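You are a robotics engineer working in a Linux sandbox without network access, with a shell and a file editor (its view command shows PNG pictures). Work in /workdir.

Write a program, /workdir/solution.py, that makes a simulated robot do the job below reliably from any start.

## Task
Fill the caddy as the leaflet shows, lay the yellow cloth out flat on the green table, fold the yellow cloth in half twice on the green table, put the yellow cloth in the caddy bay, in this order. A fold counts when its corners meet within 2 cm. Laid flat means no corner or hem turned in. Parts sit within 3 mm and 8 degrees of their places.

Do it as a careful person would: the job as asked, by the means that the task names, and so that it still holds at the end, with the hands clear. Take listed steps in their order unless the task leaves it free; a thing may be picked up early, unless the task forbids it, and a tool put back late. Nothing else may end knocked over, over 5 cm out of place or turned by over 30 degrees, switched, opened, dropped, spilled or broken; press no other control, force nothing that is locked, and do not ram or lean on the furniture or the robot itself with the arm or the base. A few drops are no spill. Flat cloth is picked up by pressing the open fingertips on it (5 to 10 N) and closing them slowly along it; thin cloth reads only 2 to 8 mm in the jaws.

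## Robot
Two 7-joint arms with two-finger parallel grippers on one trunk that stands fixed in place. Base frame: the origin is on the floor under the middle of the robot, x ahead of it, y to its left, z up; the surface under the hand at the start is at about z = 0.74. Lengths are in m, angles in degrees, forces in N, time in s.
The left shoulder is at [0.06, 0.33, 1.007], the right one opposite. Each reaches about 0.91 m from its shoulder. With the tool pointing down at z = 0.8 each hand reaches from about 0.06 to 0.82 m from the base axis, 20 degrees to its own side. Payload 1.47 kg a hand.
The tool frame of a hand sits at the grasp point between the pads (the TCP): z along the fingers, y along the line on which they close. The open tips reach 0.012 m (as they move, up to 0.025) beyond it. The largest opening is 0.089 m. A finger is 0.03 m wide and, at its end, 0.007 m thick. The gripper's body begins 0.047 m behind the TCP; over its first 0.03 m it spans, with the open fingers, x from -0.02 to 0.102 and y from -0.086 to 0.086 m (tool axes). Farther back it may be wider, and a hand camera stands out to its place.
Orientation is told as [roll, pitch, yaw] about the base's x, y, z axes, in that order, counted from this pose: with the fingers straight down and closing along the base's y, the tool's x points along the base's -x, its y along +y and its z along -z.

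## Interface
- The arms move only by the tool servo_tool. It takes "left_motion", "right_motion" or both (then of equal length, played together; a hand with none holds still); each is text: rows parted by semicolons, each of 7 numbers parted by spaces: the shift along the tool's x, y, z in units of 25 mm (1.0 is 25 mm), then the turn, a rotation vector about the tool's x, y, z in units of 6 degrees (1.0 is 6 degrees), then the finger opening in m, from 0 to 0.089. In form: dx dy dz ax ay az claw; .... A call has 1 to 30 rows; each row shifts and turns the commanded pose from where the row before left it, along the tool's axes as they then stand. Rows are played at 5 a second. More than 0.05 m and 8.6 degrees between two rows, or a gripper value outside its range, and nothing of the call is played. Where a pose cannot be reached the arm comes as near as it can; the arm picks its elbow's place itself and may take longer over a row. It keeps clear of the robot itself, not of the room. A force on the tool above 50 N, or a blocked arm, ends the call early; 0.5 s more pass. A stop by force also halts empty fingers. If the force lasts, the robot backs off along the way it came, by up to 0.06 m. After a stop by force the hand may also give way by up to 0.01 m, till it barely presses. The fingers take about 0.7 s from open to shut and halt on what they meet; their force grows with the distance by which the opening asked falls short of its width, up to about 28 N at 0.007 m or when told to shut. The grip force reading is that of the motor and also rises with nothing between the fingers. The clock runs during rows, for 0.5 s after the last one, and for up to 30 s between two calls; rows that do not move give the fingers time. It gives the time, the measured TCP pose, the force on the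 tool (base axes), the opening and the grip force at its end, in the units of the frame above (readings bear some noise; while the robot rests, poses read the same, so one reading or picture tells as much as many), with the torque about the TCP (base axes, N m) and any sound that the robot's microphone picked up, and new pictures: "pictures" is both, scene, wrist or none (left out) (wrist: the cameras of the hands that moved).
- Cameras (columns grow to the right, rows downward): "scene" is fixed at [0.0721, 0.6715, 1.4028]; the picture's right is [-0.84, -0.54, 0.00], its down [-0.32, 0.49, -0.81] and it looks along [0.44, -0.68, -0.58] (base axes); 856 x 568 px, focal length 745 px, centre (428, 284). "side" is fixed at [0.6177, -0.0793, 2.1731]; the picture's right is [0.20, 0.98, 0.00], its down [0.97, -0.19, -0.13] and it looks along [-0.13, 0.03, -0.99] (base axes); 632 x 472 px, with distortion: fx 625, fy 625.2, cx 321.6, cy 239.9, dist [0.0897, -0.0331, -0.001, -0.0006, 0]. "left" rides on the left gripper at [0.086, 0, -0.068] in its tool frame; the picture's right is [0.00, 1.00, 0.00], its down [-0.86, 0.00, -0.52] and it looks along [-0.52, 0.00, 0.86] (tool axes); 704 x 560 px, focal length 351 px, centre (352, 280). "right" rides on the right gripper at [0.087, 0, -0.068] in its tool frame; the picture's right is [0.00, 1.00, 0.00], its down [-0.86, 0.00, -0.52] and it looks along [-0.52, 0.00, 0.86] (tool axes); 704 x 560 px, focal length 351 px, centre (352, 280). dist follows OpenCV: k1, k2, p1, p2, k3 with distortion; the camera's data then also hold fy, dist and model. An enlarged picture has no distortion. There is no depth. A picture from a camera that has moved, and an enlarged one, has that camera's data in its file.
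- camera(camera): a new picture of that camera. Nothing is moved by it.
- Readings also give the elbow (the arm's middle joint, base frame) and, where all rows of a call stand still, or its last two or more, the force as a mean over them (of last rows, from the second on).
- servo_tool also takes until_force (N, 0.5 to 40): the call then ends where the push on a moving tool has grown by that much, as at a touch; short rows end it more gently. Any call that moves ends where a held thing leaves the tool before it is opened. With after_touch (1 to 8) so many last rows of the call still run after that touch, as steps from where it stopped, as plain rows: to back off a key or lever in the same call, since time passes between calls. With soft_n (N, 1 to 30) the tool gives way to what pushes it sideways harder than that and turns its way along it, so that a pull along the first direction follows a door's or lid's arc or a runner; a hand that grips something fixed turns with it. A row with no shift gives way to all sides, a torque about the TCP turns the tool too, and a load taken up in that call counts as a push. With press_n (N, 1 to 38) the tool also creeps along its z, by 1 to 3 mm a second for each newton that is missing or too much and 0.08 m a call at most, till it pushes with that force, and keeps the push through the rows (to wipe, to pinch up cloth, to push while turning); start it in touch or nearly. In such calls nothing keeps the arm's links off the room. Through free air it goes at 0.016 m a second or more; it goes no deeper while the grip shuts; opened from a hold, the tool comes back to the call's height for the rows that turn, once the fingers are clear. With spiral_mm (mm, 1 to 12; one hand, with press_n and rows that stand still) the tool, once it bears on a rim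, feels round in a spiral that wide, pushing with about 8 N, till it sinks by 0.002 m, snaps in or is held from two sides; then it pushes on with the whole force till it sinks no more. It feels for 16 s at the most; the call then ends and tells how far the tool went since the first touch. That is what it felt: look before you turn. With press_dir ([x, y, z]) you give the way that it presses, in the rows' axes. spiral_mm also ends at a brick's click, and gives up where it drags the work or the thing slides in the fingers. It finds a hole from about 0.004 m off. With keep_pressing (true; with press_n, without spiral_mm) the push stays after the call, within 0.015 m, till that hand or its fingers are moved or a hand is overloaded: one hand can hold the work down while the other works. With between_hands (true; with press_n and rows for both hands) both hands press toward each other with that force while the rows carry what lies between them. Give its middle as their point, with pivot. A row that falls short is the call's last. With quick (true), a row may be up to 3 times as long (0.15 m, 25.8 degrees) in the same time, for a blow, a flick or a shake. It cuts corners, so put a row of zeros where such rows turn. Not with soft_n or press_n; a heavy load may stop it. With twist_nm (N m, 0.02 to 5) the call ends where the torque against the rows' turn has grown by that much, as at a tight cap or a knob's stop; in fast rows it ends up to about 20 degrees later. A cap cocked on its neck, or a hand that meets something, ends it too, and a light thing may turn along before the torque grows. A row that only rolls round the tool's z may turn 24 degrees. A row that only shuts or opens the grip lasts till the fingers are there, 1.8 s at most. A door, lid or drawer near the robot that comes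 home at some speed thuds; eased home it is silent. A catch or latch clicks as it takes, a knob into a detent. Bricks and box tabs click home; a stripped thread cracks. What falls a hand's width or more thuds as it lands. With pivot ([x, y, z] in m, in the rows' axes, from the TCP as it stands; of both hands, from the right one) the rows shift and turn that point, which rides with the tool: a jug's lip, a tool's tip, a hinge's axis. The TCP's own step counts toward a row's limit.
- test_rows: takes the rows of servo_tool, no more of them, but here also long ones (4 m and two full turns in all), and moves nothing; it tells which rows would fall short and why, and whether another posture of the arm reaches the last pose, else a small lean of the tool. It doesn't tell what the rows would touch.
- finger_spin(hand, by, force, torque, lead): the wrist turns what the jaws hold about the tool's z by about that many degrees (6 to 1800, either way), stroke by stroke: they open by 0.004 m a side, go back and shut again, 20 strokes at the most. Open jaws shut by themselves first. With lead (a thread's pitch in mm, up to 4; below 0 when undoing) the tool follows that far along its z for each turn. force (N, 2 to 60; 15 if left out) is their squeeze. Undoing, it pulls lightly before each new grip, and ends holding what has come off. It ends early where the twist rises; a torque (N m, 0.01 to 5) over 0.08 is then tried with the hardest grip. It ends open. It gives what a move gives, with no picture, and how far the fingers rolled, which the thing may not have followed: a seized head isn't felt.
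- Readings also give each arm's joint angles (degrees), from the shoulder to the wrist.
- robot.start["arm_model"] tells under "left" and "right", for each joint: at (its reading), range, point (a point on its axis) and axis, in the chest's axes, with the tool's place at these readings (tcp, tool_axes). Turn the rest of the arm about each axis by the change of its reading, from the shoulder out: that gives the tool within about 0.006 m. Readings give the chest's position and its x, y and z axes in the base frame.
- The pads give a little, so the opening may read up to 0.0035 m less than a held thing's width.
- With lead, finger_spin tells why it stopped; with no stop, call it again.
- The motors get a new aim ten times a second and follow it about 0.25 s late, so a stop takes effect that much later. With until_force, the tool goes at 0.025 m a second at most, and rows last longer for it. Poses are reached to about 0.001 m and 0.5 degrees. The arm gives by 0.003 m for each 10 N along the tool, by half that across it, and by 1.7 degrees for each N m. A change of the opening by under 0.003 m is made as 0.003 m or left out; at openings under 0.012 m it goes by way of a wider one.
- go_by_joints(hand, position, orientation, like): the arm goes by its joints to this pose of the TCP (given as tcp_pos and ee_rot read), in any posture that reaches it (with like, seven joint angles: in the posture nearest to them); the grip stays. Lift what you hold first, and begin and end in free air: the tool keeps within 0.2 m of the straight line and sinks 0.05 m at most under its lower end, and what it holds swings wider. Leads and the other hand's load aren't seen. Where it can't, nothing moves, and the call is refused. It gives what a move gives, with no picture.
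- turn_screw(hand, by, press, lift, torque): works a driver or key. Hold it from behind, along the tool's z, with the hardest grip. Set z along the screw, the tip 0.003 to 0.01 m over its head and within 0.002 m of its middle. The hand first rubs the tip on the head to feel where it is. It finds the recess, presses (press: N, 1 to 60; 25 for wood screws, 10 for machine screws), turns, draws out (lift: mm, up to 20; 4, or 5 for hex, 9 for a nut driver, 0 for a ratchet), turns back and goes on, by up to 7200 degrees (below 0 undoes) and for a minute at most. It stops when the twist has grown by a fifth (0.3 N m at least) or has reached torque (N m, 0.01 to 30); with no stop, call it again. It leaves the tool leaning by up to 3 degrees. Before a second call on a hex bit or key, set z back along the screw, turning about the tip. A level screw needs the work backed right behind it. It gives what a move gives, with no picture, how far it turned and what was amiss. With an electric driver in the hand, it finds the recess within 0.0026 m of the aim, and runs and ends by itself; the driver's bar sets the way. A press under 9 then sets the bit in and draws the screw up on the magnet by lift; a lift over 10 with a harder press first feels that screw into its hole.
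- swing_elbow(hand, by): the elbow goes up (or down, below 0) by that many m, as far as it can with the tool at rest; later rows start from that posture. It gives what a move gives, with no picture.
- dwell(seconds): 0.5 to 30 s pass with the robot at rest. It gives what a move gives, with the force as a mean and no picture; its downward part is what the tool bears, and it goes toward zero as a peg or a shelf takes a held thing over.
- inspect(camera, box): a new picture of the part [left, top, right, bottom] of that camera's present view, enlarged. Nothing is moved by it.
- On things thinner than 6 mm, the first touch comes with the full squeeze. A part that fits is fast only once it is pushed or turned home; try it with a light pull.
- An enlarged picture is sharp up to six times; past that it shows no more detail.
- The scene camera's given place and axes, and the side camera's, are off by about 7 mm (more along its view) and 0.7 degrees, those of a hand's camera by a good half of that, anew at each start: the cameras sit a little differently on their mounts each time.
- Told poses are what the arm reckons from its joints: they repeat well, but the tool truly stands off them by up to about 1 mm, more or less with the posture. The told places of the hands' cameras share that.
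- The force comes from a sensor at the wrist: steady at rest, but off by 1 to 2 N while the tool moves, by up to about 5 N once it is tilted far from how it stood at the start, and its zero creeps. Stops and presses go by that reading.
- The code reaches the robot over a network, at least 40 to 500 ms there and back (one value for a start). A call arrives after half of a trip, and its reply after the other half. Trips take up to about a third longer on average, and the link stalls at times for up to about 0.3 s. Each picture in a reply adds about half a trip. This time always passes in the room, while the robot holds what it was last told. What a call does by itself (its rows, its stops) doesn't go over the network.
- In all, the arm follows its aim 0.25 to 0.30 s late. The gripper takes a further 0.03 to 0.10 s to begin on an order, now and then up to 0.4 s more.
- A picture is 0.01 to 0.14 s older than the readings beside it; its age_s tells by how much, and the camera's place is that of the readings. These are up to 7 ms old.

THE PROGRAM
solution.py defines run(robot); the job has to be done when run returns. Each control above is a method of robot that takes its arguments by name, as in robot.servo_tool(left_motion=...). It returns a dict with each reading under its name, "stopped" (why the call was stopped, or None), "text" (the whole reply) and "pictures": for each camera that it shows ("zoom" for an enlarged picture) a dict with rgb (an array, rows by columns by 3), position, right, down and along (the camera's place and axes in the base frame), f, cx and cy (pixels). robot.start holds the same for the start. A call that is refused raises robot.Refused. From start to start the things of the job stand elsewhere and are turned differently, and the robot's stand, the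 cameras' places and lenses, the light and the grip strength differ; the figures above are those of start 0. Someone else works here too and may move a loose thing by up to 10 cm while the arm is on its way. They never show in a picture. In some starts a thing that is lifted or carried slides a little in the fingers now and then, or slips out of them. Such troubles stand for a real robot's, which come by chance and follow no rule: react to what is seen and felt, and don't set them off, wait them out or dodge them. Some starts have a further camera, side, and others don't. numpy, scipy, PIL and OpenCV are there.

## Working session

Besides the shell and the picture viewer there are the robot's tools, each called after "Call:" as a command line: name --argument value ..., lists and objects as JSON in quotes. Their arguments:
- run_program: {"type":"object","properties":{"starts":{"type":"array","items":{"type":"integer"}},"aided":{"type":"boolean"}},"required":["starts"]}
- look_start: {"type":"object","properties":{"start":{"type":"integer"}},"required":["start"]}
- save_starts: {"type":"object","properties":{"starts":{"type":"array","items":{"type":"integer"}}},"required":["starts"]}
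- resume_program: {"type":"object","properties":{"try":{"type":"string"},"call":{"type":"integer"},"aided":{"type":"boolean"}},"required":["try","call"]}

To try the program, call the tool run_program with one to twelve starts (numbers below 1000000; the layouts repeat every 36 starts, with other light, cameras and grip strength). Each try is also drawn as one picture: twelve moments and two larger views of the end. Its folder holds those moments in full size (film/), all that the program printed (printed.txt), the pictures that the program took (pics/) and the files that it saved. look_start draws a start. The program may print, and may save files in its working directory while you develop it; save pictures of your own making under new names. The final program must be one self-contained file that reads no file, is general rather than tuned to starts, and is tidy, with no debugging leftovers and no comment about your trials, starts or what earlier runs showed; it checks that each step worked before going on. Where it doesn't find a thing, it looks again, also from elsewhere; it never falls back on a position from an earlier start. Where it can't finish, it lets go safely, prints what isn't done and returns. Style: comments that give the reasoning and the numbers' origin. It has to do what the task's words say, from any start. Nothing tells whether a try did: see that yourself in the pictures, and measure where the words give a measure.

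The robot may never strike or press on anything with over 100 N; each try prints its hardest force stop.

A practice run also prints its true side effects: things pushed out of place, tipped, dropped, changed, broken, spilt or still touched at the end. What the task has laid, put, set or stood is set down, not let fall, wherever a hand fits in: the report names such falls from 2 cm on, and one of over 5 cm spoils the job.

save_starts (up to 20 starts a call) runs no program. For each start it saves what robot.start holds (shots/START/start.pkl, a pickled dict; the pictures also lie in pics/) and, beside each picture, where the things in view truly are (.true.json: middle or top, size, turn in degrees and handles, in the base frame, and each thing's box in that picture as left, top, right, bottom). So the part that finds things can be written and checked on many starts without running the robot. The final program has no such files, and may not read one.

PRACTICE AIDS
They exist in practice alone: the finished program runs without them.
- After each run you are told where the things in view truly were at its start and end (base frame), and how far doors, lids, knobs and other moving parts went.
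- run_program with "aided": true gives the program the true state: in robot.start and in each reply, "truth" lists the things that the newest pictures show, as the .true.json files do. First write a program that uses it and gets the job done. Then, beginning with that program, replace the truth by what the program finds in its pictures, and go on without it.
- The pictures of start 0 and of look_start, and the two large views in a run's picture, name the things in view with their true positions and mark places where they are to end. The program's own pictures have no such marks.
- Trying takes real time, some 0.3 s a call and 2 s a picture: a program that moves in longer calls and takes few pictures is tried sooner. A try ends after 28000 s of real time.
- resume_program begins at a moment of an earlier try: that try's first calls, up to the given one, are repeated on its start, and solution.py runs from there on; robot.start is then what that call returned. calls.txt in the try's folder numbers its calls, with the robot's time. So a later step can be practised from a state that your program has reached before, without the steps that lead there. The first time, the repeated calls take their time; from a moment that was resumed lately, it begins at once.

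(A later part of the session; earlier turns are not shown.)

```bash
cd /workdir; cat src/50_bench.py src/60_fill.py; cat exp3.py
```

```text
# ---------------------------------------------------------------- what stands where, and ways round it

CAMERA = np.array([0.086, 0.0, -0.068])     # a hand camera's place in the tool frame


def tip_reach(opening):
    """The fingers swing on links: the tips lie 0.012 m beyond the TCP when wide open."""
    return TIP - 0.013 * (max(opening - 0.012, 0) / 0.077) ** 2


def hand_points(opening):
    """Points on the hand's outside, in the tool frame, measured in enlarged pictures of it."""
    fingers = [(x, side * (opening / 2 + out), tip_reach(opening) - back) for side in (-1, 1) for x in (-0.015, 0, 0.015)
               for out, back in ((0, 0), (0.007, 0), (0.014, 0.008), (0.014, 0.025), (0.017, 0.044), (0.033, 0.054), (0.047, 0.068))]
    body = [(x, y, z) for x, z in ((-0.02, -0.045), (0.03, -0.045), (-0.033, -0.1), (0.036, -0.1))
            for y in np.linspace(-0.052, 0.052, 7)]
    fittings = [(x, y, z) for y in (-0.02, 0, 0.02) for x, z in
                ((-0.058, -0.08), (-0.04, -0.08), (0.055, -0.085), (0.072, -0.06), (0.09, -0.047), (0.11, -0.06), (0.11, -0.09))]
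    return np.vstack([fingers, body, fittings] + [lifted(rim((0.06,), 8)[0], z) for z in (-0.17, -0.26)])


class Bench:
    """What has been seen on the table, and the moves that keep clear of it."""

    def __init__(self, rig):
        self.rig = rig
        self.caddy = self.leaflet = self.front = self.right_end = None
        self.spots = {}         # parts that stand on the table
        self.trust = {}         # how well each was seen there
        self.mirages = []       # places at which a close look did not show the part after all
        self.stowed = set()     # parts that sit in the caddy

    def seat(self, name):
        return Spot(self.caddy.hole(name), self.caddy.angle, self.caddy.top - PARTS[name].depth)

    def gaps(self, points, without=None):
        """How far each point is from the things that stand on the table and from the wall
        (a little less than that near their edges)."""
        def solid(spot, half, top):
            d = np.abs(turned(points[:, :2] - spot.xy, -spot.angle))
            return np.maximum(np.hypot(*d.T) - half[0] if len(half) == 1 else (d - half).max(1), points[:, 2] - top)

        spots = {**self.spots, **{name: self.seat(name) for name in self.stowed}}
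        gaps = [solid(s, PARTS[n].half, s.z + PARTS[n].height) for n, s in spots.items() if n != without]
        # The caddy's top is known to a millimetre, so the fingertips may come nearer to it.
        gaps.append(np.maximum(solid(self.caddy, CADDY_HALF, self.caddy.top - 0.008), self.caddy.in_bay(points)))
        if self.leaflet:
            back, side = turned(points[:, :2] - self.leaflet.xy, -self.leaflet.angle).T
            up = points[:, 2] - TABLE
            gaps.append(np.max([up * SHEET_UP[0] - back * SHEET_UP[2], np.abs(side) - SHEET_HALF, -back,
                                up - SHEET_LENGTH * SHEET_UP[2], back - SHEET_DEPTH], 0) - 0.005)
        if self.right_end:
            gaps.append(points[:, 1] - (self.right_end - 0.085))    # the wall stands 0.09 m past the table's end
        return np.min(gaps, 0)

    def clearance(self, points, without=None):
        """The least gap of a hand's points, also from the arms' own feet (0.075 m in radius) and
        from the plate that these stand on, which is level with the table."""
        feet = min(np.hypot(*(points[:, :2] - shoulder[:2]).T).min() for shoulder in SHOULDER.values()) - 0.075
        plate = (np.abs(points) - (0.17, 0.49, TABLE)).max(1).min()
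        return min(self.gaps(points, without).min(), feet, plate)

    def arm_clearance(self, hand, joints):
        """The housings stand up to 0.11 m round the elbow, 0.09 m round the forearm and 0.06 m round the wrist."""
        elbow, wrist = self.rig.arms[hand].forward(joints)[2][3:5]
        return (self.gaps(np.array([elbow, (elbow + wrist) / 2, wrist])) - (0.11, 0.09, 0.06)).min()

    def posture(self, hand, pose):
        """Joint angles for this pose at which the arm's links are free, or None."""
        joints = self.rig.arms[hand].solve(pose)
        return joints if joints is not None and self.arm_clearance(hand, joints) > 0.005 else None

    def way(self, hand, goal, points, without=None):
        """Poses with their joint angles: up, across at the lowest level that clears everything
        (if need be by way of the free space near the shoulder), to above the goal."""
        arm, start = self.rig.arms[hand], self.rig.commanded(hand)
        # A way that starts nearer to something than the margin need only not get nearer still.
        best = (min(0.004, self.clearance(start.world(points[points[:, 2] < -0.04]), without) - 0.001), None)

        def raised(pose, level):
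            """The pose with its lowest point up at the level, or as near to it as the arm reaches."""
            for lift in np.arange(max(0, level - pose.world(points)[:, 2].min()), -0.01, -0.01):
                higher = pose.at(pose.p[2] + max(lift, 0))
                joints = self.posture(hand, higher)
                if joints is not None:
                    return higher, joints
            return pose, self.rig.joints(hand) if pose is start else None

        def room(a, b):
            along = a + np.linspace(0, 1, 3 + int(np.abs(b - a).max() / 4))[1:, None] * (b - a)
            swept = np.vstack([tcp + points @ tool.T for tcp, tool, _, _ in map(arm.forward, along)])
            return min(self.clearance(swept, without), swept[:, 2].min() - TABLE, self.arm_clearance(hand, (a + b) / 2) + 0.01)

        # A part whose place is not sure might stand anywhere.
        lowest = max([0.05] + [PARTS[n].height + 0.02 for n in set(PARTS) - self.stowed if self.trust.get(n, 0) < SURE])
        middle = start.mix(goal, 0.5)
        hub = SHOULDER[hand][:2] + 0.42 * towards(azimuth(hand, middle.p))
        for stops in ([], [Pose(hub, TABLE, middle.yaw)], [Pose(hub, TABLE, p.yaw, p.lean) for p in (start, goal)]):
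            for level in np.arange(TABLE + lowest, TABLE + 0.3, 0.02):
                corners = [raised(pose, level) for pose in (start, *stops, goal)]
                if all(joints is not None for _, joints in corners):
                    gap = min(room(a[1], b[1]) for a, b in zip(corners, corners[1:]))
                    if gap >= 0.015:
                        return corners
                    best = max(best, (gap, corners), key=lambda b: b[0])
        return best[1]

    def travel(self, hand, goal, opening=None, load=None, without=None):
        """Takes the hand, with the points of its load, to the goal."""
        rig = self.rig
        # The fingers narrow on the way up, and widen only on the way down.
        narrower = opening is not None and opening < rig.width(hand) - 0.003
        points = hand_points(opening if narrower else rig.width(hand))
        corners = self.way(hand, goal, points if load is None else np.vstack([points, load]), without)
        if corners is None:
            raise Trouble("there is no free way")
        if narrower or corners[0][0].p[2] > rig.commanded(hand).p[2] + 0.002:
            rig.check(rig.go({hand: corners[0][0]}, grip=opening if narrower else None))
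        for pose, joints in corners[1:]:
            rig.check(rig.swing(hand, pose, joints))
        if corners[-1][0].p[2] > goal.p[2] + 0.001 or (opening is not None and opening != rig.asked[hand]):
            rig.check(rig.go({hand: goal}, grip=opening, settle=1))
        if not rig.is_at(hand, goal, 0.006):
            raise Trouble("the hand fell short")

    def viewpoint(self, hand, target, distance, yaw, pixel):
        """The least leaning pose, near this yaw, that shows the target at about this pixel
        (the fingers hide the rows past 330), or None."""
        cos, sin = towards(31.2)        # the camera looks in by this angle; its focal length is 351 px
        aside, down = (pixel[0] - 352) / 351, (pixel[1] - 280) / 351
        spot = CAMERA + distance * unit([-sin - down * cos, aside, cos - down * sin])
        for turn in (0, 25, -25, 50, -50, 90, -90):
            for angle in range(0, 51, 5):
                pose = Pose((0, 0), 0, yaw + turn, angle * towards(azimuth(hand, target)))
                pose = pose.shifted(target - pose.world(spot))
                if (stretch_of(hand, pose) < ARM - 0.02 and self.clearance(pose.world(hand_points(WIDE))) > 0.02
                        and self.posture(hand, pose) is not None):
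                    return pose
        return None

    def look_at(self, hand, target, distance, yaw, pixel=(352, 170), opening=WIDE):
        pose = self.viewpoint(hand, np.asarray(target, float), distance, yaw, pixel)
        if pose is None:
            raise Trouble("there is no place to look from")
        self.travel(hand, pose, opening)
        return self.rig.look(hand)


# ---------------------------------------------------------------- getting to know the table

def empty_holes(bench):
    return [name for name in HOLES if name not in bench.stowed]


def block_middle(bench):
    return lifted(bench.caddy.world(((NEAR_ROW + FAR_ROW) / 2 - 0.01, 0)), CADDY_TOP)


def search_caddy(bench):
    """Finds the caddy roughly: in what the cameras show now, else from above with the right hand."""
    rig = bench.rig
    for y in (None, -0.15, -0.4, 0.05):
        if y is not None:
            rig.go({"right": [rig.pose("right").at(1.08), Pose((0.36, y), 1.1, azimuth("right", (0.36, y)) - 60)]})
        views = [View(rig.robot.camera(camera="scene")["pictures"]["scene"]), rig.look("left"), rig.look("right")]
        # True matches score 0.6 to 0.97 and false ones up to 0.65.
        score, caddy = max((find_caddy(view) for view in views), key=lambda match: match[0])
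        if score > 0.72:
            bench.caddy = caddy
            return views
    raise Trouble("the caddy was not found")


def spot_caddy(bench, view):
    """The caddy as one picture shows it, near its known place or elsewhere, and the fit's support."""
    guesses = [bench.caddy, find_caddy(view)[1]] + ([find_caddy(view, False)[1]] if bench.stowed else [])
    fits = [fit_caddy([view], guess, empty_holes(bench), (0.009, 0.006, 0.003, 0.0015)) for guess in guesses]
    return max(fits, key=lambda fit: fit[2])[::2]


def calibrate(bench, hand):
    """The hand cameras sit some millimetres off, and the holes leave one millimetre of play.
    Views of the caddy from two places far apart and from other sides and heights tell the
    camera's error and the caddy's place apart."""
    rig = bench.rig
    side = np.sign(rig.pose(hand).yaw - mid_yaw(hand, rig.pose(hand).p)) or 1
    for _ in range(3):
        middle, views = mid_yaw(hand, block_middle(bench)), []
        for turn, distance, column in ((130, 0.32, 200), (130, 0.32, 500), (40, 0.2, 352), (-50, 0.26, 352)):
            try:
                views.append(bench.look_at(hand, block_middle(bench), distance, middle + side * turn, (column, 180)))
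            except Trouble:
                continue
        if len(views) >= 3:
            apparent = [spot_caddy(bench, view)[0] for view in views]
            caddy, mount, support = fit_caddy(views, apparent[-1], HOLES, (0.003, 0.004, 0.0015), mount=rig.mount[hand], apparent=apparent)
            log('CAL',hand,caddy.xy,caddy.angle,caddy.top,mount,support)
            # A good view brings about 135 agreeing points.
            if support > 100 * len(views):
                bench.caddy, rig.mount[hand] = caddy, mount
                return views
        side = -side
    raise Trouble("the caddy's edges were not seen well")


def note_parts(bench, view, wanted=None):
    """Takes the places of the parts that this picture shows better than they are known, or
    surely; gives how well it shows each."""
    def allowed(xy):
        leaflet = turned(xy - bench.leaflet.xy, -bench.leaflet.angle) if bench.leaflet else (-1, 0)
        return (np.any(np.abs(bench.caddy.local(xy)) > CADDY_HALF) and bench.front < xy[0] < bench.front + 0.68
                and bench.right_end < xy[1] < bench.caddy.xy[1] + 0.3 and (leaflet[0] < 0 or abs(leaflet[1]) > SHEET_HALF)
                and not any(n == name and np.linalg.norm(xy - place) < 0.02 for n, place in bench.mirages))

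    shares = {}
    for name in set(PARTS) - bench.stowed:
        known = bench.spots.get(name)
        found = sightings(view, name, allowed) + ([refit(view, name, known)] if known else [])
        shares[name], spot = max(found, key=lambda f: f[0], default=(0, None))
        log('   see',name,'%.2f'%shares[name],spot and err(name,spot)) if name==wanted else 0
        if shares[name] > LIKELY:
            # What is printed on the leaflet or lies on the floor shifts from one view to the next.
            trust = shares[name] + 0.2 * bool(known and np.linalg.norm(spot.xy - known.xy) < 0.006)
            if trust > min(bench.trust.get(name, 0), SURE):
                if known and np.linalg.norm(spot.xy-known.xy)>0.008: log('   MOVED',name,spot.xy-known.xy,err(name,spot),trust)
                bench.spots[name], bench.trust[name] = spot, trust
    return shares


def survey_parts(bench, names):
    """Looks over the table right of the caddy, from one place after another, till these parts are seen."""
    middle = (bench.right_end + bench.caddy.xy[1] - CADDY_HALF[1]) / 2
    for ahead, aside, distance in ((0.3, 0, 0.38), (0.14, 0, 0.34), (0.42, -0.05, 0.3), (0.3, 0.12, 0.3), (0.15, -0.1, 0.3),
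                                   (0.25, 0.3, 0.36), (0.15, 0.5, 0.36)):
        if all(bench.trust.get(name, 0) > (SURE if aside < 0.2 else LIKELY) for name in names):
            break
        target = (bench.front + ahead, middle + aside, TABLE)
        yaw = np.clip(bench.rig.pose("right").yaw, *(mid_yaw("right", target) + np.array([-150, 150])))
        try:
            note_parts(bench, bench.look_at("right", target, distance, yaw))
        except Trouble:
            continue


def park(bench, hand):
    """Takes a hand out of the other's way, to its own side of the caddy."""
    side = 1 if hand == "left" else -1
    xy = (0.42, side * max(0.3, side * bench.caddy.xy[1] + (0.42 if hand == "left" else 0.36)))
    pose = Pose(xy, 1.06, mid_yaw(hand, xy) - side * 90)
    if not bench.rig.is_at(hand, pose, 0.01):
        bench.travel(hand, pose)


def get_bearings(bench):
    """Finds the caddy, the leaflet and the table's edges, and sets both hand cameras right."""
    rig = bench.rig
    views = search_caddy(bench)[1:]
    bench.leaflet = find_leaflet(views, bench.caddy)
    park(bench, "left")
    views = calibrate(bench, "right")
    bench.leaflet = find_leaflet(views, bench.caddy) or bench.leaflet
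    for ahead in (-0.1, 0.0, -0.16):
        view = bench.look_at("right", lifted(bench.caddy.world((ahead, -0.3)), TABLE), 0.36, rig.pose("right").yaw)
        edges = table_edges(view, bench.caddy)
        if edges:
            bench.front, bench.right_end = edges
            log('EDGES',np.array(edges)-bench.caddy.xy,bench.leaflet and (bench.leaflet.xy,bench.leaflet.angle))
            note_parts(bench, view)
            return
    raise Trouble("the table's edges were not seen")


def track_caddy(bench, view):
    """Follows small shifts of the caddy, as when a part rubs on a rim; False if this picture
    does not show it near its place."""
    caddy, _, support = fit_caddy([view], bench.caddy, empty_holes(bench), (0.005, 0.002), doubt=0.002)
    log('   CADDY',1000*(caddy.xy-SPY.truth['wooden caddy']['centre'][:2]),'held',1000*(bench.caddy.xy-SPY.truth['wooden caddy']['centre'][:2]),'%.1f %.1f'%(caddy.angle,SPY.truth['wooden caddy']['yaw']+90),support)
    if support > 5:
        bench.caddy = caddy
    return support > 5


def find_caddy_again(bench, hand):
    """Looks at the caddy from high above, for it may have been moved."""
    for turn in (0, 70, -70):
        target = lifted(bench.caddy.xy, CADDY_TOP)
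        view = bench.look_at(hand, target, 0.36, np.clip(bench.rig.pose(hand).yaw + turn, *(mid_yaw(hand, target) + np.array([-150, 150]))))
        caddy, support = spot_caddy(bench, view)
        log('AGAIN',support,caddy.xy-SPY.truth['wooden caddy']['centre'][:2])
        if support > 8:
            bench.caddy = caddy
            return
    raise Trouble("the caddy was not found again")


# ---------------------------------------------------------------- filling the caddy

class Grasp:
    """How a part is held: across which of its widths, the bite, the slant of the tool about the
    line of the jaws (it lengthens the reach and keeps the pads upright), and the yaws at which
    it is taken and put in."""

    def __init__(self, part, across, bite, slant):
        self.part, self.across, self.bite, self.slant = part, across, bite, slant
        self.width = part.widths[across]
        self.opening = self.width + 0.012
        self.take_yaw = self.put_yaw = None

    def pose(self, spot, yaw):
        pose = Pose((0, 0), 0, yaw, -self.slant * towards(yaw))
        # The part's axis passes 12 mm behind the tips; the pad's lowest corner makes the bite.
        cos, sin = towards(abs(self.slant))
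        height = spot.z + self.part.height - self.bite + 0.012 * cos + 0.015 * sin
        return pose.shifted(lifted(spot.xy, height) - pose.world((0, 0, tip_reach(self.width) - 0.012)))

    def holds(self, rig):
        return rig.asked["right"] == 0 and abs(rig.width("right") - self.width) < 0.005

    def load(self):
        """Points on the part's lower half, in the tool frame."""
        spot = Spot((0, 0), 90 * (1 - self.across))
        pose = self.pose(spot, 0)
        return (spot.world(np.vstack([lifted(rim(self.part.half, 12)[0], z) for z in (0, self.part.height / 2)])) - pose.p) @ pose.axes


def plan_grasp(bench, name, shunned):
    """The grasp with the most room, both on the table and in the caddy, or None."""
    part, best = PARTS[name], (-np.inf, None)

    def best_yaw(grasp, spot, near, avoid, enough, lift):
        scored, points = [], hand_points(grasp.opening)
        for yaw in yaw_choices("right", spot.xy, spot.angle + 90 * (1 - grasp.across), 180 if part.box else 10):
            pose = grasp.pose(spot, yaw)
            if stretch_of("right", pose.shifted((0, 0, lift))) < ARM - 0.01:
                gap = min(bench.clearance(pose.world(points), name), enough)
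                limit = max(0, abs(yaw - mid_yaw("right", spot.xy)) - 150)
                failed = sum(abs(yaw - y) < 25 for y in avoid)
                # In metres of room: 100 degrees of turning cost 1 mm, as do 5 near the joint's end.
                scored.append((gap - 1e-5 * abs(yaw - near) - 2e-4 * limit - 0.01 * (gap < 0.002) - 0.004 * failed, yaw, pose))
        for score, yaw, pose in sorted(scored, key=lambda s: -s[0]):
            low, high = (bench.posture("right", p) for p in (pose, pose.shifted((0, 0, lift))))
            # The wrist must not pass through its straight position on the way down.
            if low is not None and high is not None and low[5] * high[5] > 60:
                return score, yaw
        return -np.inf, None

    for slant, across, (rank, bite) in product((0, 10, -10, 20, -20, 30, -30, 40, -40), range(len(part.widths)), enumerate(part.bites)):
        cost = 1e-4 * abs(slant) + 0.001 * across + 0.002 * rank
        if 0.015 - cost > best[0]:
            grasp = Grasp(part, across, bite, slant)
            taking, grasp.take_yaw = best_yaw(grasp, bench.spots[name], bench.rig.pose("right").yaw, shunned, 0.01, 0.09)
            if grasp.take_yaw is not None:
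                putting, grasp.put_yaw = best_yaw(grasp, bench.seat(name), grasp.take_yaw, shunned, 0.005, 0.06)
                if taking + putting - cost > best[0]:
                    best = (taking + putting - cost, grasp)
    return best[1]


def locate_part(bench, name, shunned):
    """Finds a part and looks at it from straight above, where an error in height does not turn
    into one in place."""
    for _ in range(5):
        if name not in bench.spots:
            survey_parts(bench, [name])
        if name not in bench.spots:
            bench.mirages.clear()
            raise Trouble("it was not found")
        thought, grasp = bench.spots[name], plan_grasp(bench, name, shunned)
        yaw = grasp.take_yaw if grasp else mid_yaw("right", thought.xy)
        view = bench.look_at("right", lifted(thought.xy, TABLE + PARTS[name].height), 0.17, yaw, (352, 110), grasp.opening if grasp else WIDE)
        bench.trust[name] = 0
        share = note_parts(bench, view, name)[name]
        if share > LIKELY and np.linalg.norm(bench.spots[name].xy - thought.xy) > 0.015:
            continue
        if share > SURE:
            return
        bench.trust[name] = 0
        bench.mirages.append((name, bench.spots.pop(name).xy))
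    raise Trouble("it was not seen well")


def grip_part(bench, name, grasp):
    rig, spot = bench.rig, bench.spots[name]
    pose = grasp.pose(spot, grasp.take_yaw)
    bench.travel("right", pose.shifted((0, 0, grasp.bite + 0.02)), grasp.opening)
    # A last look from just above it, since things may be moved while the arm is on its way.
    share, seen = refit(rig.look("right"), name, spot)
    log('   hover',name,'%.2f'%share,err(name,seen))
    if share < LIKELY or np.linalg.norm(seen.xy - spot.xy) > 0.004:
        raise Trouble("it is not where it was")
    if rig.go({"right": pose}, speed=0.025, until_force=4) or not rig.is_at("right", pose):
        raise Trouble("the fingers did not get down beside it")
    rig.fingers(["right"], [0.0])
    if not grasp.holds(rig):
        raise Trouble("the grip has the wrong width")
    # The first centimetres are taken gently, as they show whether the grip bears it.
    rig.check(rig.go({"right": pose.shifted((0, 0, 0.03))}, speed=0.05))


def insert_part(bench, name, grasp):
    """Carries the held part to its hole and lowers it in."""
    rig, depth = bench.rig, grasp.part.depth
    angle = bench.caddy.angle
    bench.travel("right", grasp.pose(bench.seat(name), grasp.put_yaw).shifted((0, 0, depth + 0.025)), load=grasp.load(), without=name)
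    view=rig.look("right"); log('   INHAND',name,inhand(name,grasp,bench),rig.width('right'))
    if not track_caddy(bench, view):
        return False
    if not grasp.holds(rig):
        raise Trouble("it slipped out of the fingers")
    seated = grasp.pose(bench.seat(name), grasp.put_yaw + bench.caddy.angle - angle)
    rig.go({"right": [seated.shifted((0, 0, depth + 0.015)), seated.shifted((0, 0, -0.002))]}, speed=0.025, until_force=4)
    # On the rim a rounded foot sinks in by up to 3 mm; in the hole, a part that has slid down in
    # the fingers stops the hand up to 7 mm early.
    on_rim = lambda: rig.pose("right").p[2] - seated.p[2] > depth - 0.008
    log('   PUT',name,'short',rig.pose("right").p[2] - seated.p[2])
    if on_rim():
        down = rig.pose("right").axes.T @ (0, 0, -1)
        rig.play({"right": [[0] * 7] * 3}, press_n=6, spiral_mm=4, press_dir=[float(v) for v in down])
        rig.look('right'); log('   SPIRAL',name,rig.pose('right').p-seated.p,inhand(name,grasp,bench))
    if on_rim():
        rig.go({"right": rig.pose("right").shifted((0, 0, 0.025))}, speed=0.05)
        raise Trouble("it did not go into its hole")
    return True


def let_go(bench, grasp):
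    rig = bench.rig
    rig.fingers(["right"], [grasp.width + 0.008] * 2)
    rig.go({"right": rig.commanded("right").shifted((0, 0, grasp.bite + 0.03))}, speed=0.12)


def set_back(bench, name, grasp):
    """Stands a held part where it was taken from or, failing that, on what is below it."""
    rig = bench.rig
    try:
        bench.travel("right", grasp.pose(bench.spots[name], grasp.take_yaw).shifted((0, 0, 0.025)), load=grasp.load(), without=name)
    except Trouble:
        pass
    rig.go({"right": rig.pose("right").at(grasp.pose(bench.spots[name], 0).p[2] - 0.002)}, speed=0.025, until_force=3)


def stow_part(bench, name):
    """Brings one part into its hole, in up to five attempts; gives what went wrong last, or None."""
    rig, shunned = bench.rig, []
    for _ in range(5):
        grasp = None
        try:
            locate_part(bench, name, shunned)
            grasp = plan_grasp(bench, name, shunned)
            if grasp is None:
                raise Trouble("it is out of reach")
            log('PLAN',name,grasp.across,grasp.bite,grasp.slant,grasp.take_yaw,grasp.put_yaw)
            grip_part(bench, name, grasp)
            if not insert_part(bench, name, grasp):
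                set_back(bench, name, grasp)
                let_go(bench, grasp)
                find_caddy_again(bench, "right")
                continue
            let_go(bench, grasp)
            bench.stowed.add(name)
            del bench.spots[name]
            share,seen=refit(rig.look('right'),name,bench.seat(name)); log('DONE',name,'%.2f'%share,1000*(seen.xy-bench.seat(name).xy),err(name,bench.seat(name)),SPY.truth[TN[name]]['foot_top_z'],SPY.truth[TN[name]]['tilt'])
            return None
        except Trouble as trouble:
            problem = trouble
            log('TROUBLE',name,str(trouble),SPY.truth.get(TN[name])); print(name,trouble)
            if grasp:
                shunned.append(grasp.take_yaw)
                if grasp.holds(rig):
                    set_back(bench, name, grasp)
                let_go(bench, grasp)
    return problem


def fill_caddy(bench):
    survey_parts(bench, PARTS)
    log('SURVEY',{n:round(float(t),2) for n,t in bench.trust.items()})
    for step in STEPS:
        for name in step:
            stow_part(bench, name)

def run(robot):
    global SPY,VAR
    SPY=robot=Spy(robot); rig=Rig(robot); VAR=layout(); bench=Bench(rig)
    try:
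        get_bearings(bench); caddy=bench.caddy
        park(bench,'right'); calibrate(bench,'left'); bench.caddy=caddy; park(bench,'left')
        fill_caddy(bench)
        find_caddy_again(bench,'right')
    except Trouble as t: print('TROUBLE',t)
```

```bash
cd /workdir; ls runs | tail -14; for d in runs/048_*; do echo "== $d"; grep -E "^STATE (F1|F2|BAY)|STATE .* i \[" $d/log.txt | cut -c1-260; done | head -150
```

```text
046_start14
047_start14
048_start0
048_start1
048_start14
048_start16
048_start22
048_start25
048_start29
048_start3
048_start31
048_start32
048_start5
048_start8
== runs/048_start0
STATE 0.0843 0.9800 True 0.0033 True i [[0.389, 0.464, 0.741], [0.381, 0.171, 0.741], [0.673, 0.164, 0.752], [0.679, 0.455, 0.753]]
STATE F1 0.0426 0.0031 True [0.2928 0.1462 0.2915 0.1461] 3d [0.0146 0.0147] 2d [0.0042 0.0045] [[0.486, 0.463, 0.741], [0.486, 0.166, 0.744], [0.483, 0.169, 0.758], [0.484, 0.459, 0.755]]
STATE F1 0.0424 0.0028 True [0.2938 0.1454 0.2916 0.1446] 3d [0.0114 0.0125] 2d [0.0028 0.0036] [[0.487, 0.463, 0.741], [0.487, 0.166, 0.744], [0.485, 0.168, 0.755], [0.485, 0.46, 0.753]]
STATE F2 0.0222 0.0025 True [0.1469 0.1531 0.1446 0.1515] 3d [0.014] 2d [0.013] [[0.559, 0.652, 0.75], [0.551, 0.65, 0.743], [0.549, 0.652, 0.746], [0.562, 0.651, 0.741]]
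STATE F2 0.0223 0.0024 True [0.147  0.1531 0.145  0.1517] 3d [0.0146] 2d [0.014] [[0.56, 0.652, 0.749], [0.551, 0.65, 0.743], [0.549, 0.652, 0.745], [0.563, 0.651, 0.741]]
STATE BAY 0.0225 0.0055 True [0.1509 0.1472 0.151  0.1506] 3d [0.0134] 2d [0.0114] [[0.495, -0.111, 0.757], [0.494, -0.116, 0.751], [0.494, -0.112, 0.752], [0.492, -0.122, 0.75]]
STATE BAY 0.0226 0.0054 True [0.1509 0.1478 0.1513 0.1508] 3d [0.0134] 2d [0.0114] [[0.496, -0.111, 0.756], [0.494, -0.116, 0.751], [0.495, -0.112, 0.752], [0.493, -0.122, 0.749]]
== runs/048_start1
STATE 0.0837 0.9500 True 0.0122 False i [[0.252, 0.529, 0.741], [0.535, 0.526, 0.765], [0.55, 0.243, 0.741], [0.257, 0.238, 0.741]]
== runs/048_start14
STATE 0.0852 0.9900 True 0.0027 True i [[0.658, 0.469, 0.748], [0.365, 0.446, 0.741], [0.384, 0.153, 0.741], [0.678, 0.173, 0.741]]
STATE F1 0.0435 0.0024 True [0.2947 0.1487 0.2933 0.1474] 3d [0.0017 0.0093] 2d [0.0014 0.0022] [[0.536, 0.479, 0.75], [0.535, 0.477, 0.741], [0.537, 0.181, 0.741], [0.538, 0.182, 0.742]]
STATE F1 0.0436 0.0019 True [0.2957 0.1484 0.2935 0.1475] 3d [0.0024 0.0083] 2d [0.0022 0.0022] [[0.538, 0.479, 0.749], [0.537, 0.477, 0.741], [0.537, 0.181, 0.741], [0.539, 0.182, 0.742]]
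STATE F2 0.0222 0.0043 True [0.147  0.1482 0.1454 0.1557] 3d [0.0113] 2d [0.008] [[0.606, 0.644, 0.741], [0.598, 0.644, 0.749], [0.597, 0.645, 0.741], [0.597, 0.647, 0.742]]
STATE F2 0.0221 0.0040 True [0.1466 0.1482 0.1457 0.1547] 3d [0.0114] 2d [0.009] [[0.606, 0.644, 0.741], [0.597, 0.644, 0.748], [0.597, 0.645, 0.741], [0.596, 0.647, 0.742]]
STATE BAY 0.0221 0.0036 True [0.1456 0.1504 0.1487 0.1486] 3d [0.0161] 2d [0.0133] [[0.536, -0.072, 0.749], [0.539, -0.059, 0.758], [0.538, -0.069, 0.747], [0.538, -0.068, 0.749]]
STATE BAY 0.0221 0.0029 True [0.145  0.1511 0.1494 0.1483] 3d [0.0151] 2d [0.0133] [[0.537, -0.073, 0.749], [0.54, -0.06, 0.756], [0.538, -0.07, 0.747], [0.539, -0.069, 0.748]]
STATE 0.0840 0.9800 True 0.0037 True i [[0.666, 0.191, 0.743], [0.371, 0.191, 0.745], [0.365, 0.483, 0.741], [0.655, 0.483, 0.751]]
STATE F1 0.0427 0.0043 True [0.291  0.1469 0.296  0.1445] 3d [0.0127 0.0248] 2d [0.0063 0.0248] [[0.537, 0.188, 0.743], [0.52, 0.206, 0.741], [0.531, 0.488, 0.747], [0.529, 0.482, 0.758]]
STATE F1 0.0428 0.0033 True [0.2924 0.1462 0.296  0.1449] 3d [0.0108 0.0255] 2d [0.006  0.0255] [[0.538, 0.187, 0.741], [0.521, 0.206, 0.741], [0.532, 0.488, 0.747], [0.532, 0.482, 0.756]]
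STATE F2 0.0228 0.0092 True [0.149  0.1516 0.1465 0.1596] 3d [0.0342] 2d [0.0342] [[0.602, 0.642, 0.741], [0.581, 0.627, 0.741], [0.604, 0.643, 0.746], [0.614, 0.636, 0.742]]
== runs/048_start16
STATE 0.0832 0.9700 True 0.0031 True i [[0.608, 0.183, 0.745], [0.64, 0.473, 0.741], [0.351, 0.507, 0.741], [0.322, 0.219, 0.757]]
STATE F1 0.0427 0.0103 True [0.2935 0.1429 0.298  0.1469] 3d [0.01   0.0163] 2d [0.01   0.0156] [[0.438, 0.213, 0.746], [0.405, 0.503, 0.745], [0.397, 0.509, 0.746], [0.427, 0.224, 0.741]]
STATE F1 0.0428 0.0103 True [0.2945 0.1438 0.2955 0.1467] 3d [0.01   0.0152] 2d [0.01   0.0152] [[0.441, 0.214, 0.741], [0.406, 0.503, 0.745], [0.398, 0.509, 0.746], [0.427, 0.22, 0.741]]
STATE F2 0.0218 0.0029 True [0.1474 0.1472 0.1444 0.1514] 3d [0.0094] 2d [0.0089] [[0.51, 0.66, 0.746], [0.509, 0.659, 0.748], [0.506, 0.652, 0.749], [0.504, 0.656, 0.743]]
STATE F2 0.0220 0.0055 True [0.147  0.1512 0.1446 0.1516] 3d [0.0081] 2d [0.0071] [[0.51, 0.66, 0.744], [0.51, 0.661, 0.746], [0.506, 0.654, 0.747], [0.505, 0.656, 0.742]]
== runs/048_start22
STATE 0.0846 0.9800 True 0.0088 True i [[0.568, 0.237, 0.741], [0.852, 0.206, 0.76], [0.834, -0.076, 0.752], [0.541, -0.054, 0.741]]
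STATE F1 0.0428 0.0032 True [0.2949 0.1446 0.2934 0.146 ] 3d [0.0136 0.0284] 2d [0.0081 0.0166] [[0.636, 0.218, 0.741], [0.627, 0.204, 0.764], [0.606, -0.077, 0.753], [0.614, -0.078, 0.742]]
STATE F1 0.0429 0.0019 True [0.2966 0.1442 0.2927 0.1465] 3d [0.0055 0.0289] 2d [0.0051 0.0226] [[0.637, 0.218, 0.742], [0.621, 0.202, 0.76], [0.609, -0.077, 0.744], [0.614, -0.078, 0.742]]
== runs/048_start25
STATE 0.0853 0.9900 True 0.0030 True i [[0.415, 0.308, 0.741], [0.439, 0.013, 0.741], [0.73, 0.032, 0.75], [0.71, 0.328, 0.741]]
STATE F1 0.0434 0.0031 True [0.2922 0.1459 0.2962 0.1489] 3d [0.0065 0.0079] 2d [0.0051 0.0078] [[0.585, 0.33, 0.743], [0.585, 0.033, 0.75], [0.584, 0.028, 0.754], [0.591, 0.325, 0.744]]
STATE F1 0.0435 0.0027 True [0.2947 0.1456 0.2958 0.149 ] 3d [0.0055 0.0073] 2d [0.0051 0.0072] [[0.587, 0.329, 0.743], [0.586, 0.032, 0.75], [0.585, 0.027, 0.752], [0.593, 0.325, 0.744]]
STATE F2 0.0224 0.0020 True [0.1489 0.1525 0.1445 0.1528] 3d [0.0157] 2d [0.0149] [[0.662, 0.605, 0.746], [0.648, 0.61, 0.741], [0.653, 0.61, 0.742], [0.663, 0.611, 0.744]]
STATE F2 0.0224 0.0025 True [0.1482 0.152  0.1451 0.1528] 3d [0.0157] 2d [0.0149] [[0.663, 0.606, 0.746], [0.649, 0.611, 0.741], [0.653, 0.611, 0.742], [0.664, 0.611, 0.744]]
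STATE BAY 0.0224 0.0051 True [0.1481 0.1472 0.1516 0.1528] 3d [0.0062] 2d [0.0054] [[0.591, -0.217, 0.757], [0.594, -0.218, 0.752], [0.593, -0.216, 0.753], [0.591, -0.221, 0.756]]
STATE BAY 0.0225 0.0052 True [0.1485 0.1481 0.1519 0.152 ] 3d [0.0064] 2d [0.005] [[0.592, -0.216, 0.754], [0.595, -0.217, 0.749], [0.594, -0.216, 0.751], [0.592, -0.221, 0.753]]
STATE 0.0857 0.9900 True 0.0037 True i [[0.442, -0.014, 0.746], [0.401, 0.278, 0.742], [0.69, 0.321, 0.741], [0.729, 0.026, 0.753]]
STATE F1 0.0435 0.0034 True [0.2936 0.1461 0.2955 0.149 ] 3d [0.0058 0.0131] 2d [0.005  0.0014] [[0.585, 0.033, 0.741], [0.582, 0.33, 0.743], [0.587, 0.33, 0.746], [0.584, 0.032, 0.754]]
STATE F1 0.0436 0.0029 True [0.2943 0.1467 0.2953 0.1488] 3d [0.0058 0.012 ] 2d [0.005 0.001] [[0.586, 0.033, 0.741], [0.583, 0.33, 0.742], [0.588, 0.33, 0.745], [0.586, 0.032, 0.753]]
STATE F2 0.0228 0.0024 True [0.1472 0.1525 0.1479 0.1566] 3d [0.0224] 2d [0.0222] [[0.645, 0.607, 0.741], [0.661, 0.601, 0.75], [0.667, 0.61, 0.744], [0.646, 0.611, 0.744]]
STATE F2 0.0228 0.0023 True [0.1474 0.1537 0.1473 0.1552] 3d [0.0233] 2d [0.0232] [[0.645, 0.607, 0.741], [0.661, 0.602, 0.748], [0.668, 0.61, 0.743], [0.647, 0.611, 0.744]]
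STATE BAY 0.0224 0.0058 True [0.1486 0.1405 0.1554 0.1543] 3d [0.0201] 2d [0.0122] [[0.586, -0.214, 0.754], [0.588, -0.209, 0.766], [0.588, -0.226, 0.77], [0.589, -0.212, 0.762]]
STATE BAY 0.0226 0.0055 True [0.1481 0.143  0.156  0.1536] 3d [0.0173] 2d [0.017] [[0.587, -0.216, 0.748], [0.59, -0.212, 0.76], [0.591, -0.229, 0.757], [0.592, -0.216, 0.755]]
== runs/048_start29
STATE 0.0846 0.9800 True 0.0034 True i [[0.388, 0.313, 0.741], [0.674, 0.272, 0.76], [0.642, -0.016, 0.741], [0.351, 0.023, 0.743]]
STATE F1 0.0428 0.0028 True [0.2905 0.1473 0.2934 0.1459] 3d [0.0051 0.0225] 2d [0.0051 0.0081] [[0.535, 0.299, 0.742], [0.531, 0.292, 0.763], [0.538, 0.002, 0.741], [0.533, 0.001, 0.741]]
STATE F1 0.0429 0.0028 True [0.2918 0.1463 0.2923 0.1472] 3d [0.0051 0.0149] 2d [0.0051 0.0051] [[0.537, 0.298, 0.742], [0.536, 0.293, 0.756], [0.539, 0.002, 0.741], [0.534, 0.001, 0.741]]
STATE F2 0.0221 0.0055 True [0.1463 0.1493 0.1461 0.154 ] 3d [0.0095] 2d [0.0051] [[0.6, 0.56, 0.749], [0.605, 0.559, 0.741], [0.601, 0.561, 0.742], [0.601, 0.556, 0.741]]
STATE F2 0.0222 0.0056 True [0.1462 0.1493 0.1466 0.1545] 3d [0.0079] 2d [0.0051] [[0.601, 0.56, 0.747], [0.606, 0.559, 0.741], [0.601, 0.562, 0.742], [0.602, 0.557, 0.741]]
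STATE BAY 0.0217 0.0059 True [0.1465 0.1462 0.147  0.1504] 3d [0.0604] 2d [0.0512] [[0.538, -0.236, 0.779], [0.542, -0.283, 0.75], [0.543, -0.287, 0.747], [0.539, -0.287, 0.747]]
STATE BAY 0.0218 0.0056 True [0.1464 0.1471 0.1472 0.15  ] 3d [0.0667] 2d [0.063] [[0.542, -0.224, 0.769], [0.545, -0.282, 0.75], [0.545, -0.286, 0.747], [0.541, -0.287, 0.747]]
STATE 0.0850 0.9800 True 0.0024 True i [[0.374, 0.282, 0.757], [0.369, -0.006, 0.741], [0.662, -0.013, 0.751], [0.66, 0.283, 0.751]]
STATE F1 0.0435 0.0043 True [0.2914 0.1477 0.2971 0.1484] 3d [0.0087 0.013 ] 2d [0.0051 0.005 ] [[0.534, 0.288, 0.741], [0.533, -0.008, 0.747], [0.534, -0.013, 0.754], [0.534, 0.283, 0.753]]
STATE F1 0.0437 0.0033 True [0.2933 0.1478 0.2969 0.1485] 3d [0.0081 0.013 ] 2d [0.0041 0.0051] [[0.535, 0.288, 0.741], [0.534, -0.009, 0.746], [0.535, -0.013, 0.753], [0.534, 0.283, 0.753]]
== runs/048_start3
STATE 0.0834 0.9700 True 0.0020 True i [[0.339, 0.485, 0.741], [0.627, 0.513, 0.753], [0.662, 0.22, 0.751], [0.37, 0.199, 0.741]]
STATE F1 0.0427 0.0072 True [0.2955 0.1438 0.2982 0.1444] 3d [0.0151 0.0154] 2d [0.0113 0.0064] [[0.536, 0.515, 0.746], [0.532, 0.51, 0.76], [0.5, 0.216, 0.757], [0.508, 0.224, 0.747]]
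STATE F1 0.0427 0.0068 True [0.2958 0.1437 0.2976 0.1446] 3d [0.0127 0.0145] 2d [0.0064 0.0114] [[0.537, 0.515, 0.746], [0.533, 0.51, 0.757], [0.501, 0.215, 0.756], [0.508, 0.224, 0.747]]
STATE 0.0841 0.9800 True 0.0095 True i [[0.7, 0.243, 0.745], [0.423, 0.216, 0.756], [0.365, 0.494, 0.748], [0.655, 0.531, 0.743]]
STATE F1 0.0433 0.0028 True [0.2948 0.1472 0.2956 0.1459] 3d [0.0112 0.0235] 2d [0.0094 0.0234] [[0.538, 0.226, 0.743], [0.523, 0.244, 0.741], [0.532, 0.527, 0.743], [0.537, 0.519, 0.749]]
STATE F1 0.0434 0.0024 True [0.2949 0.1469 0.2953 0.1466] 3d [0.0107 0.0242] 2d [0.0094 0.0241] [[0.539, 0.226, 0.743], [0.523, 0.244, 0.741], [0.533, 0.527, 0.742], [0.538, 0.519, 0.747]]
STATE F2 0.0223 0.0018 True [0.148  0.1526 0.1446 0.152 ] 3d [0.0334] 2d [0.0288] [[0.6, 0.631, 0.741], [0.581, 0.616, 0.741], [0.608, 0.626, 0.758], [0.607, 0.632, 0.75]]
STATE F2 0.0224 0.0019 True [0.1485 0.1527 0.1451 0.1519] 3d [0.0321] 2d [0.0279] [[0.6, 0.631, 0.741], [0.582, 0.616, 0.741], [0.608, 0.626, 0.757], [0.608, 0.633, 0.747]]
STATE BAY 0.0221 0.0069 True [0.1491 0.146  0.1492 0.1515] 3d [0.0327] 2d [0.0104] [[0.539, -0.017, 0.764], [0.524, -0.011, 0.747], [0.534, -0.014, 0.778], [0.541, -0.016, 0.772]]
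STATE BAY 0.0223 0.0042 True [0.149  0.148  0.1498 0.1507] 3d [0.0248] 2d [0.0222] [[0.542, -0.02, 0.751], [0.528, -0.008, 0.747], [0.539, -0.019, 0.766], [0.546, -0.021, 0.758]]
== runs/048_start31
STATE 0.0844 0.9700 True 0.0044 True i [[0.458, 0.389, 0.741], [0.752, 0.384, 0.741], [0.753, 0.096, 0.741], [0.464, 0.102, 0.758]]
STATE F1 0.0433 0.0040 True [0.2958 0.1432 0.2972 0.1486] 3d [0.0089 0.027 ] 2d [0.0089 0.0261] [[0.636, 0.418, 0.743], [0.64, 0.41, 0.743], [0.608, 0.119, 0.748], [0.594, 0.141, 0.741]]
STATE F1 0.0435 0.0042 True [0.2986 0.1441 0.295  0.1489] 3d [0.0089 0.0246] 2d [0.0089 0.0244] [[0.638, 0.417, 0.743], [0.642, 0.409, 0.743], [0.61, 0.12, 0.744], [0.596, 0.14, 0.741]]
STATE F2 0.0222 0.0025 True [0.147  0.1525 0.1441 0.1524] 3d [0.0294] 2d [0.0292] [[0.711, 0.611, 0.745], [0.708, 0.614, 0.742], [0.706, 0.611, 0.741], [0.686, 0.596, 0.741]]
STATE F2 0.0223 0.0024 True [0.1476 0.1523 0.144  0.1533] 3d [0.0287] 2d [0.0287] [[0.712, 0.611, 0.743], [0.71, 0.614, 0.742], [0.707, 0.611, 0.741], [0.687, 0.597, 0.741]]
STATE BAY 0.0222 0.0031 True [0.1495 0.1464 0.1469 0.1526] 3d [0.0232] 2d [0.0214] [[0.635, -0.122, 0.758], [0.637, -0.124, 0.756], [0.636, -0.123, 0.754], [0.62, -0.111, 0.747]]
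STATE BAY 0.0222 0.0031 True [0.1497 0.1475 0.1465 0.1526] 3d [0.0205] 2d [0.0198] [[0.636, -0.122, 0.754], [0.637, -0.124, 0.752], [0.637, -0.124, 0.749], [0.622, -0.111, 0.747]]
STATE 0.0843 0.9800 True 0.0026 True i [[0.748, 0.127, 0.746], [0.723, 0.42, 0.741], [0.431, 0.397, 0.751], [0.455, 0.108, 0.741]]
STATE F1 0.0435 0.0043 True [0.2915 0.145  0.2988 0.149 ] 3d [0.0098 0.0286] 2d [0.0078 0.0255] [[0.636, 0.125, 0.76], [0.638, 0.419, 0.747], [0.633, 0.425, 0.741], [0.619, 0.144, 0.747]]
STATE F1 0.0434 0.0043 True [0.2926 0.1441 0.2977 0.1497] 3d [0.009  0.0263] 2d [0.0081 0.0248] [[0.637, 0.125, 0.753], [0.639, 0.418, 0.745], [0.635, 0.425, 0.741], [0.62, 0.143, 0.744]]
STATE F2 0.0226 0.0055 True [0.1458 0.1532 0.1469 0.1564] 3d [0.0403] 2d [0.0403] [[0.706, 0.614, 0.742], [0.724, 0.611, 0.742], [0.716, 0.597, 0.764], [0.687, 0.595, 0.743]]
STATE F2 0.0225 0.0046 True [0.1463 0.152  0.1459 0.157 ] 3d [0.0404] 2d [0.0403] [[0.706, 0.614, 0.741], [0.724, 0.611, 0.741], [0.715, 0.597, 0.761], [0.687, 0.595, 0.743]]
STATE BAY 0.0223 0.0105 True [0.1508 0.1442 0.1521 0.1523] 3d [0.0376] 2d [0.0251] [[0.633, -0.121, 0.769], [0.631, -0.126, 0.778], [0.62, -0.114, 0.783], [0.619, -0.104, 0.75]]
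STATE BAY 0.0227 0.0092 True [0.1509 0.1487 0.1534 0.1511] 3d [0.0279] 2d [0.0273] [[0.641, -0.126, 0.751], [0.635, -0.131, 0.755], [0.627, -0.121, 0.771], [0.622, -0.107, 0.749]]
== runs/048_start32
STATE 0.0844 0.9800 True 0.0089 True i [[0.762, 0.415, 0.741], [0.469, 0.419, 0.741], [0.467, 0.123, 0.742], [0.745, 0.126, 0.741]]
STATE F1 0.0434 0.0061 True [0.2925 0.148  0.2959 0.147 ] 3d [0.0024 0.0177] 2d [0.0022 0.0094] [[0.634, 0.472, 0.742], [0.633, 0.47, 0.741], [0.627, 0.172, 0.741], [0.622, 0.18, 0.756]]
STATE F1 0.0435 0.0059 True [0.2934 0.1476 0.2954 0.1477] 3d [0.003  0.0104] 2d [0.0028 0.0067] [[0.635, 0.472, 0.742], [0.633, 0.47, 0.741], [0.627, 0.172, 0.741], [0.624, 0.178, 0.749]]
STATE F2 0.0223 0.0049 True [0.1474 0.1521 0.1458 0.1521] 3d [0.0228] 2d [0.0058] [[0.713, 0.605, 0.755], [0.7, 0.604, 0.763], [0.705, 0.601, 0.741], [0.701, 0.598, 0.744]]
STATE F2 0.0223 0.0030 True [0.1479 0.1503 0.1452 0.1538] 3d [0.0139] 2d [0.0139] [[0.715, 0.605, 0.743], [0.705, 0.605, 0.746], [0.706, 0.602, 0.741], [0.702, 0.6, 0.743]]
STATE BAY 0.0219 0.0034 True [0.1471 0.147  0.1477 0.1501] 3d [0.017] 2d [0.0144] [[0.638, -0.074, 0.754], [0.641, -0.063, 0.756], [0.633, -0.075, 0.747], [0.636, -0.07, 0.752]]
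STATE BAY 0.0219 0.0038 True [0.1468 0.1475 0.1481 0.1499] 3d [0.0163] 2d [0.0142] [[0.639, -0.074, 0.754], [0.642, -0.063, 0.755], [0.633, -0.074, 0.747], [0.636, -0.07, 0.751]]
STATE 0.0854 0.9800 True 0.0044 True i [[0.418, 0.384, 0.741], [0.444, 0.095, 0.746], [0.734, 0.122, 0.751], [0.704, 0.413, 0.751]]
STATE 0.0851 0.9800 True 0.0072 True i [[0.468, 0.106, 0.741], [0.757, 0.148, 0.746], [0.724, 0.433, 0.751], [0.439, 0.392, 0.753]]
STATE F1 0.0429 0.0045 True [0.2956 0.1431 0.297  0.1467] 3d [0.0111 0.0284] 2d [0.011  0.0241] [[0.631, 0.166, 0.747], [0.632, 0.177, 0.748], [0.634, 0.465, 0.756], [0.618, 0.447, 0.741]]
STATE F1 0.0430 0.0034 True [0.2962 0.1435 0.2961 0.1467] 3d [0.0114 0.028 ] 2d [0.011  0.0248] [[0.632, 0.166, 0.744], [0.632, 0.177, 0.747], [0.635, 0.465, 0.754], [0.618, 0.447, 0.741]]
== runs/048_start5
STATE 0.0856 0.9900 True 0.0058 True i [[0.76, 0.437, 0.749], [0.812, 0.158, 0.756], [0.531, 0.091, 0.741], [0.475, 0.377, 0.746]]
STATE 0.0842 0.9800 True 0.0027 True i [[0.466, 0.429, 0.741], [0.475, 0.136, 0.741], [0.77, 0.146, 0.747], [0.756, 0.438, 0.751]]
STATE F1 0.0430 0.0019 True [0.2964 0.1463 0.2922 0.1453] 3d [0.0051 0.0088] 2d [0.0032 0.0036] [[0.587, 0.432, 0.747], [0.585, 0.137, 0.747], [0.588, 0.136, 0.751], [0.585, 0.429, 0.755]]
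STATE F1 0.0430 0.0014 True [0.2962 0.1479 0.2921 0.1437] 3d [0.0042 0.0068] 2d [0.003  0.0032] [[0.587, 0.432, 0.747], [0.586, 0.136, 0.746], [0.589, 0.136, 0.749], [0.586, 0.429, 0.753]]
STATE F2 0.0225 0.0054 True [0.1469 0.1552 0.147  0.1514] 3d [0.0167] 2d [0.0166] [[0.657, 0.61, 0.747], [0.648, 0.61, 0.741], [0.648, 0.613, 0.743], [0.663, 0.606, 0.745]]
STATE F2 0.0226 0.0049 True [0.1478 0.1538 0.147  0.1524] 3d [0.0163] 2d [0.0158] [[0.658, 0.611, 0.746], [0.649, 0.61, 0.741], [0.649, 0.613, 0.743], [0.664, 0.608, 0.747]]
STATE BAY 0.0221 0.0080 True [0.1495 0.148  0.1467 0.1507] 3d [0.0149] 2d [0.0149] [[0.588, -0.113, 0.766], [0.582, -0.121, 0.762], [0.585, -0.112, 0.761], [0.577, -0.123, 0.765]]
STATE BAY 0.0222 0.0063 True [0.1499 0.1496 0.1472 0.1492] 3d [0.0132] 2d [0.0122] [[0.588, -0.115, 0.76], [0.584, -0.124, 0.752], [0.588, -0.115, 0.751], [0.581, -0.125, 0.755]]
== runs/048_start8
STATE 0.0848 0.9900 True 0.0042 True i [[0.419, 0.402, 0.741], [0.704, 0.379, 0.759], [0.696, 0.089, 0.741], [0.4, 0.108, 0.741]]
STATE F1 0.0433 0.0025 True [0.2944 0.1471 0.2939 0.1468] 3d [0.0036 0.021 ] 2d [0.003  0.0108] [[0.536, 0.394, 0.746], [0.53, 0.385, 0.764], [0.538, 0.097, 0.748], [0.535, 0.097, 0.746]]
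STATE F1 0.0433 0.0033 True [0.295  0.1464 0.2938 0.1475] 3d [0.0044 0.012 ] 2d [0.0032 0.0067] [[0.536, 0.393, 0.747], [0.533, 0.387, 0.757], [0.538, 0.096, 0.748], [0.535, 0.097, 0.745]]
STATE F2 0.0223 0.0062 True [0.1475 0.1516 0.1449 0.1534] 3d [0.0131] 2d [0.013] [[0.606, 0.641, 0.748], [0.611, 0.636, 0.741], [0.6, 0.643, 0.742], [0.599, 0.64, 0.741]]
STATE F2 0.0223 0.0058 True [0.147  0.1523 0.1452 0.1523] 3d [0.0126] 2d [0.0126] [[0.608, 0.642, 0.747], [0.612, 0.637, 0.741], [0.601, 0.643, 0.742], [0.6, 0.641, 0.741]]
STATE BAY 0.0228 0.0092 True [0.1468 0.1513 0.1545 0.152 ] 3d [0.0148] 2d [0.0139] [[0.539, -0.167, 0.752], [0.532, -0.179, 0.747], [0.54, -0.169, 0.749], [0.541, -0.17, 0.747]]
STATE BAY 0.0228 0.0092 True [0.1467 0.1516 0.1541 0.1518] 3d [0.014] 2d [0.013] [[0.54, -0.167, 0.752], [0.533, -0.178, 0.747], [0.541, -0.168, 0.749], [0.542, -0.169, 0.747]]
```

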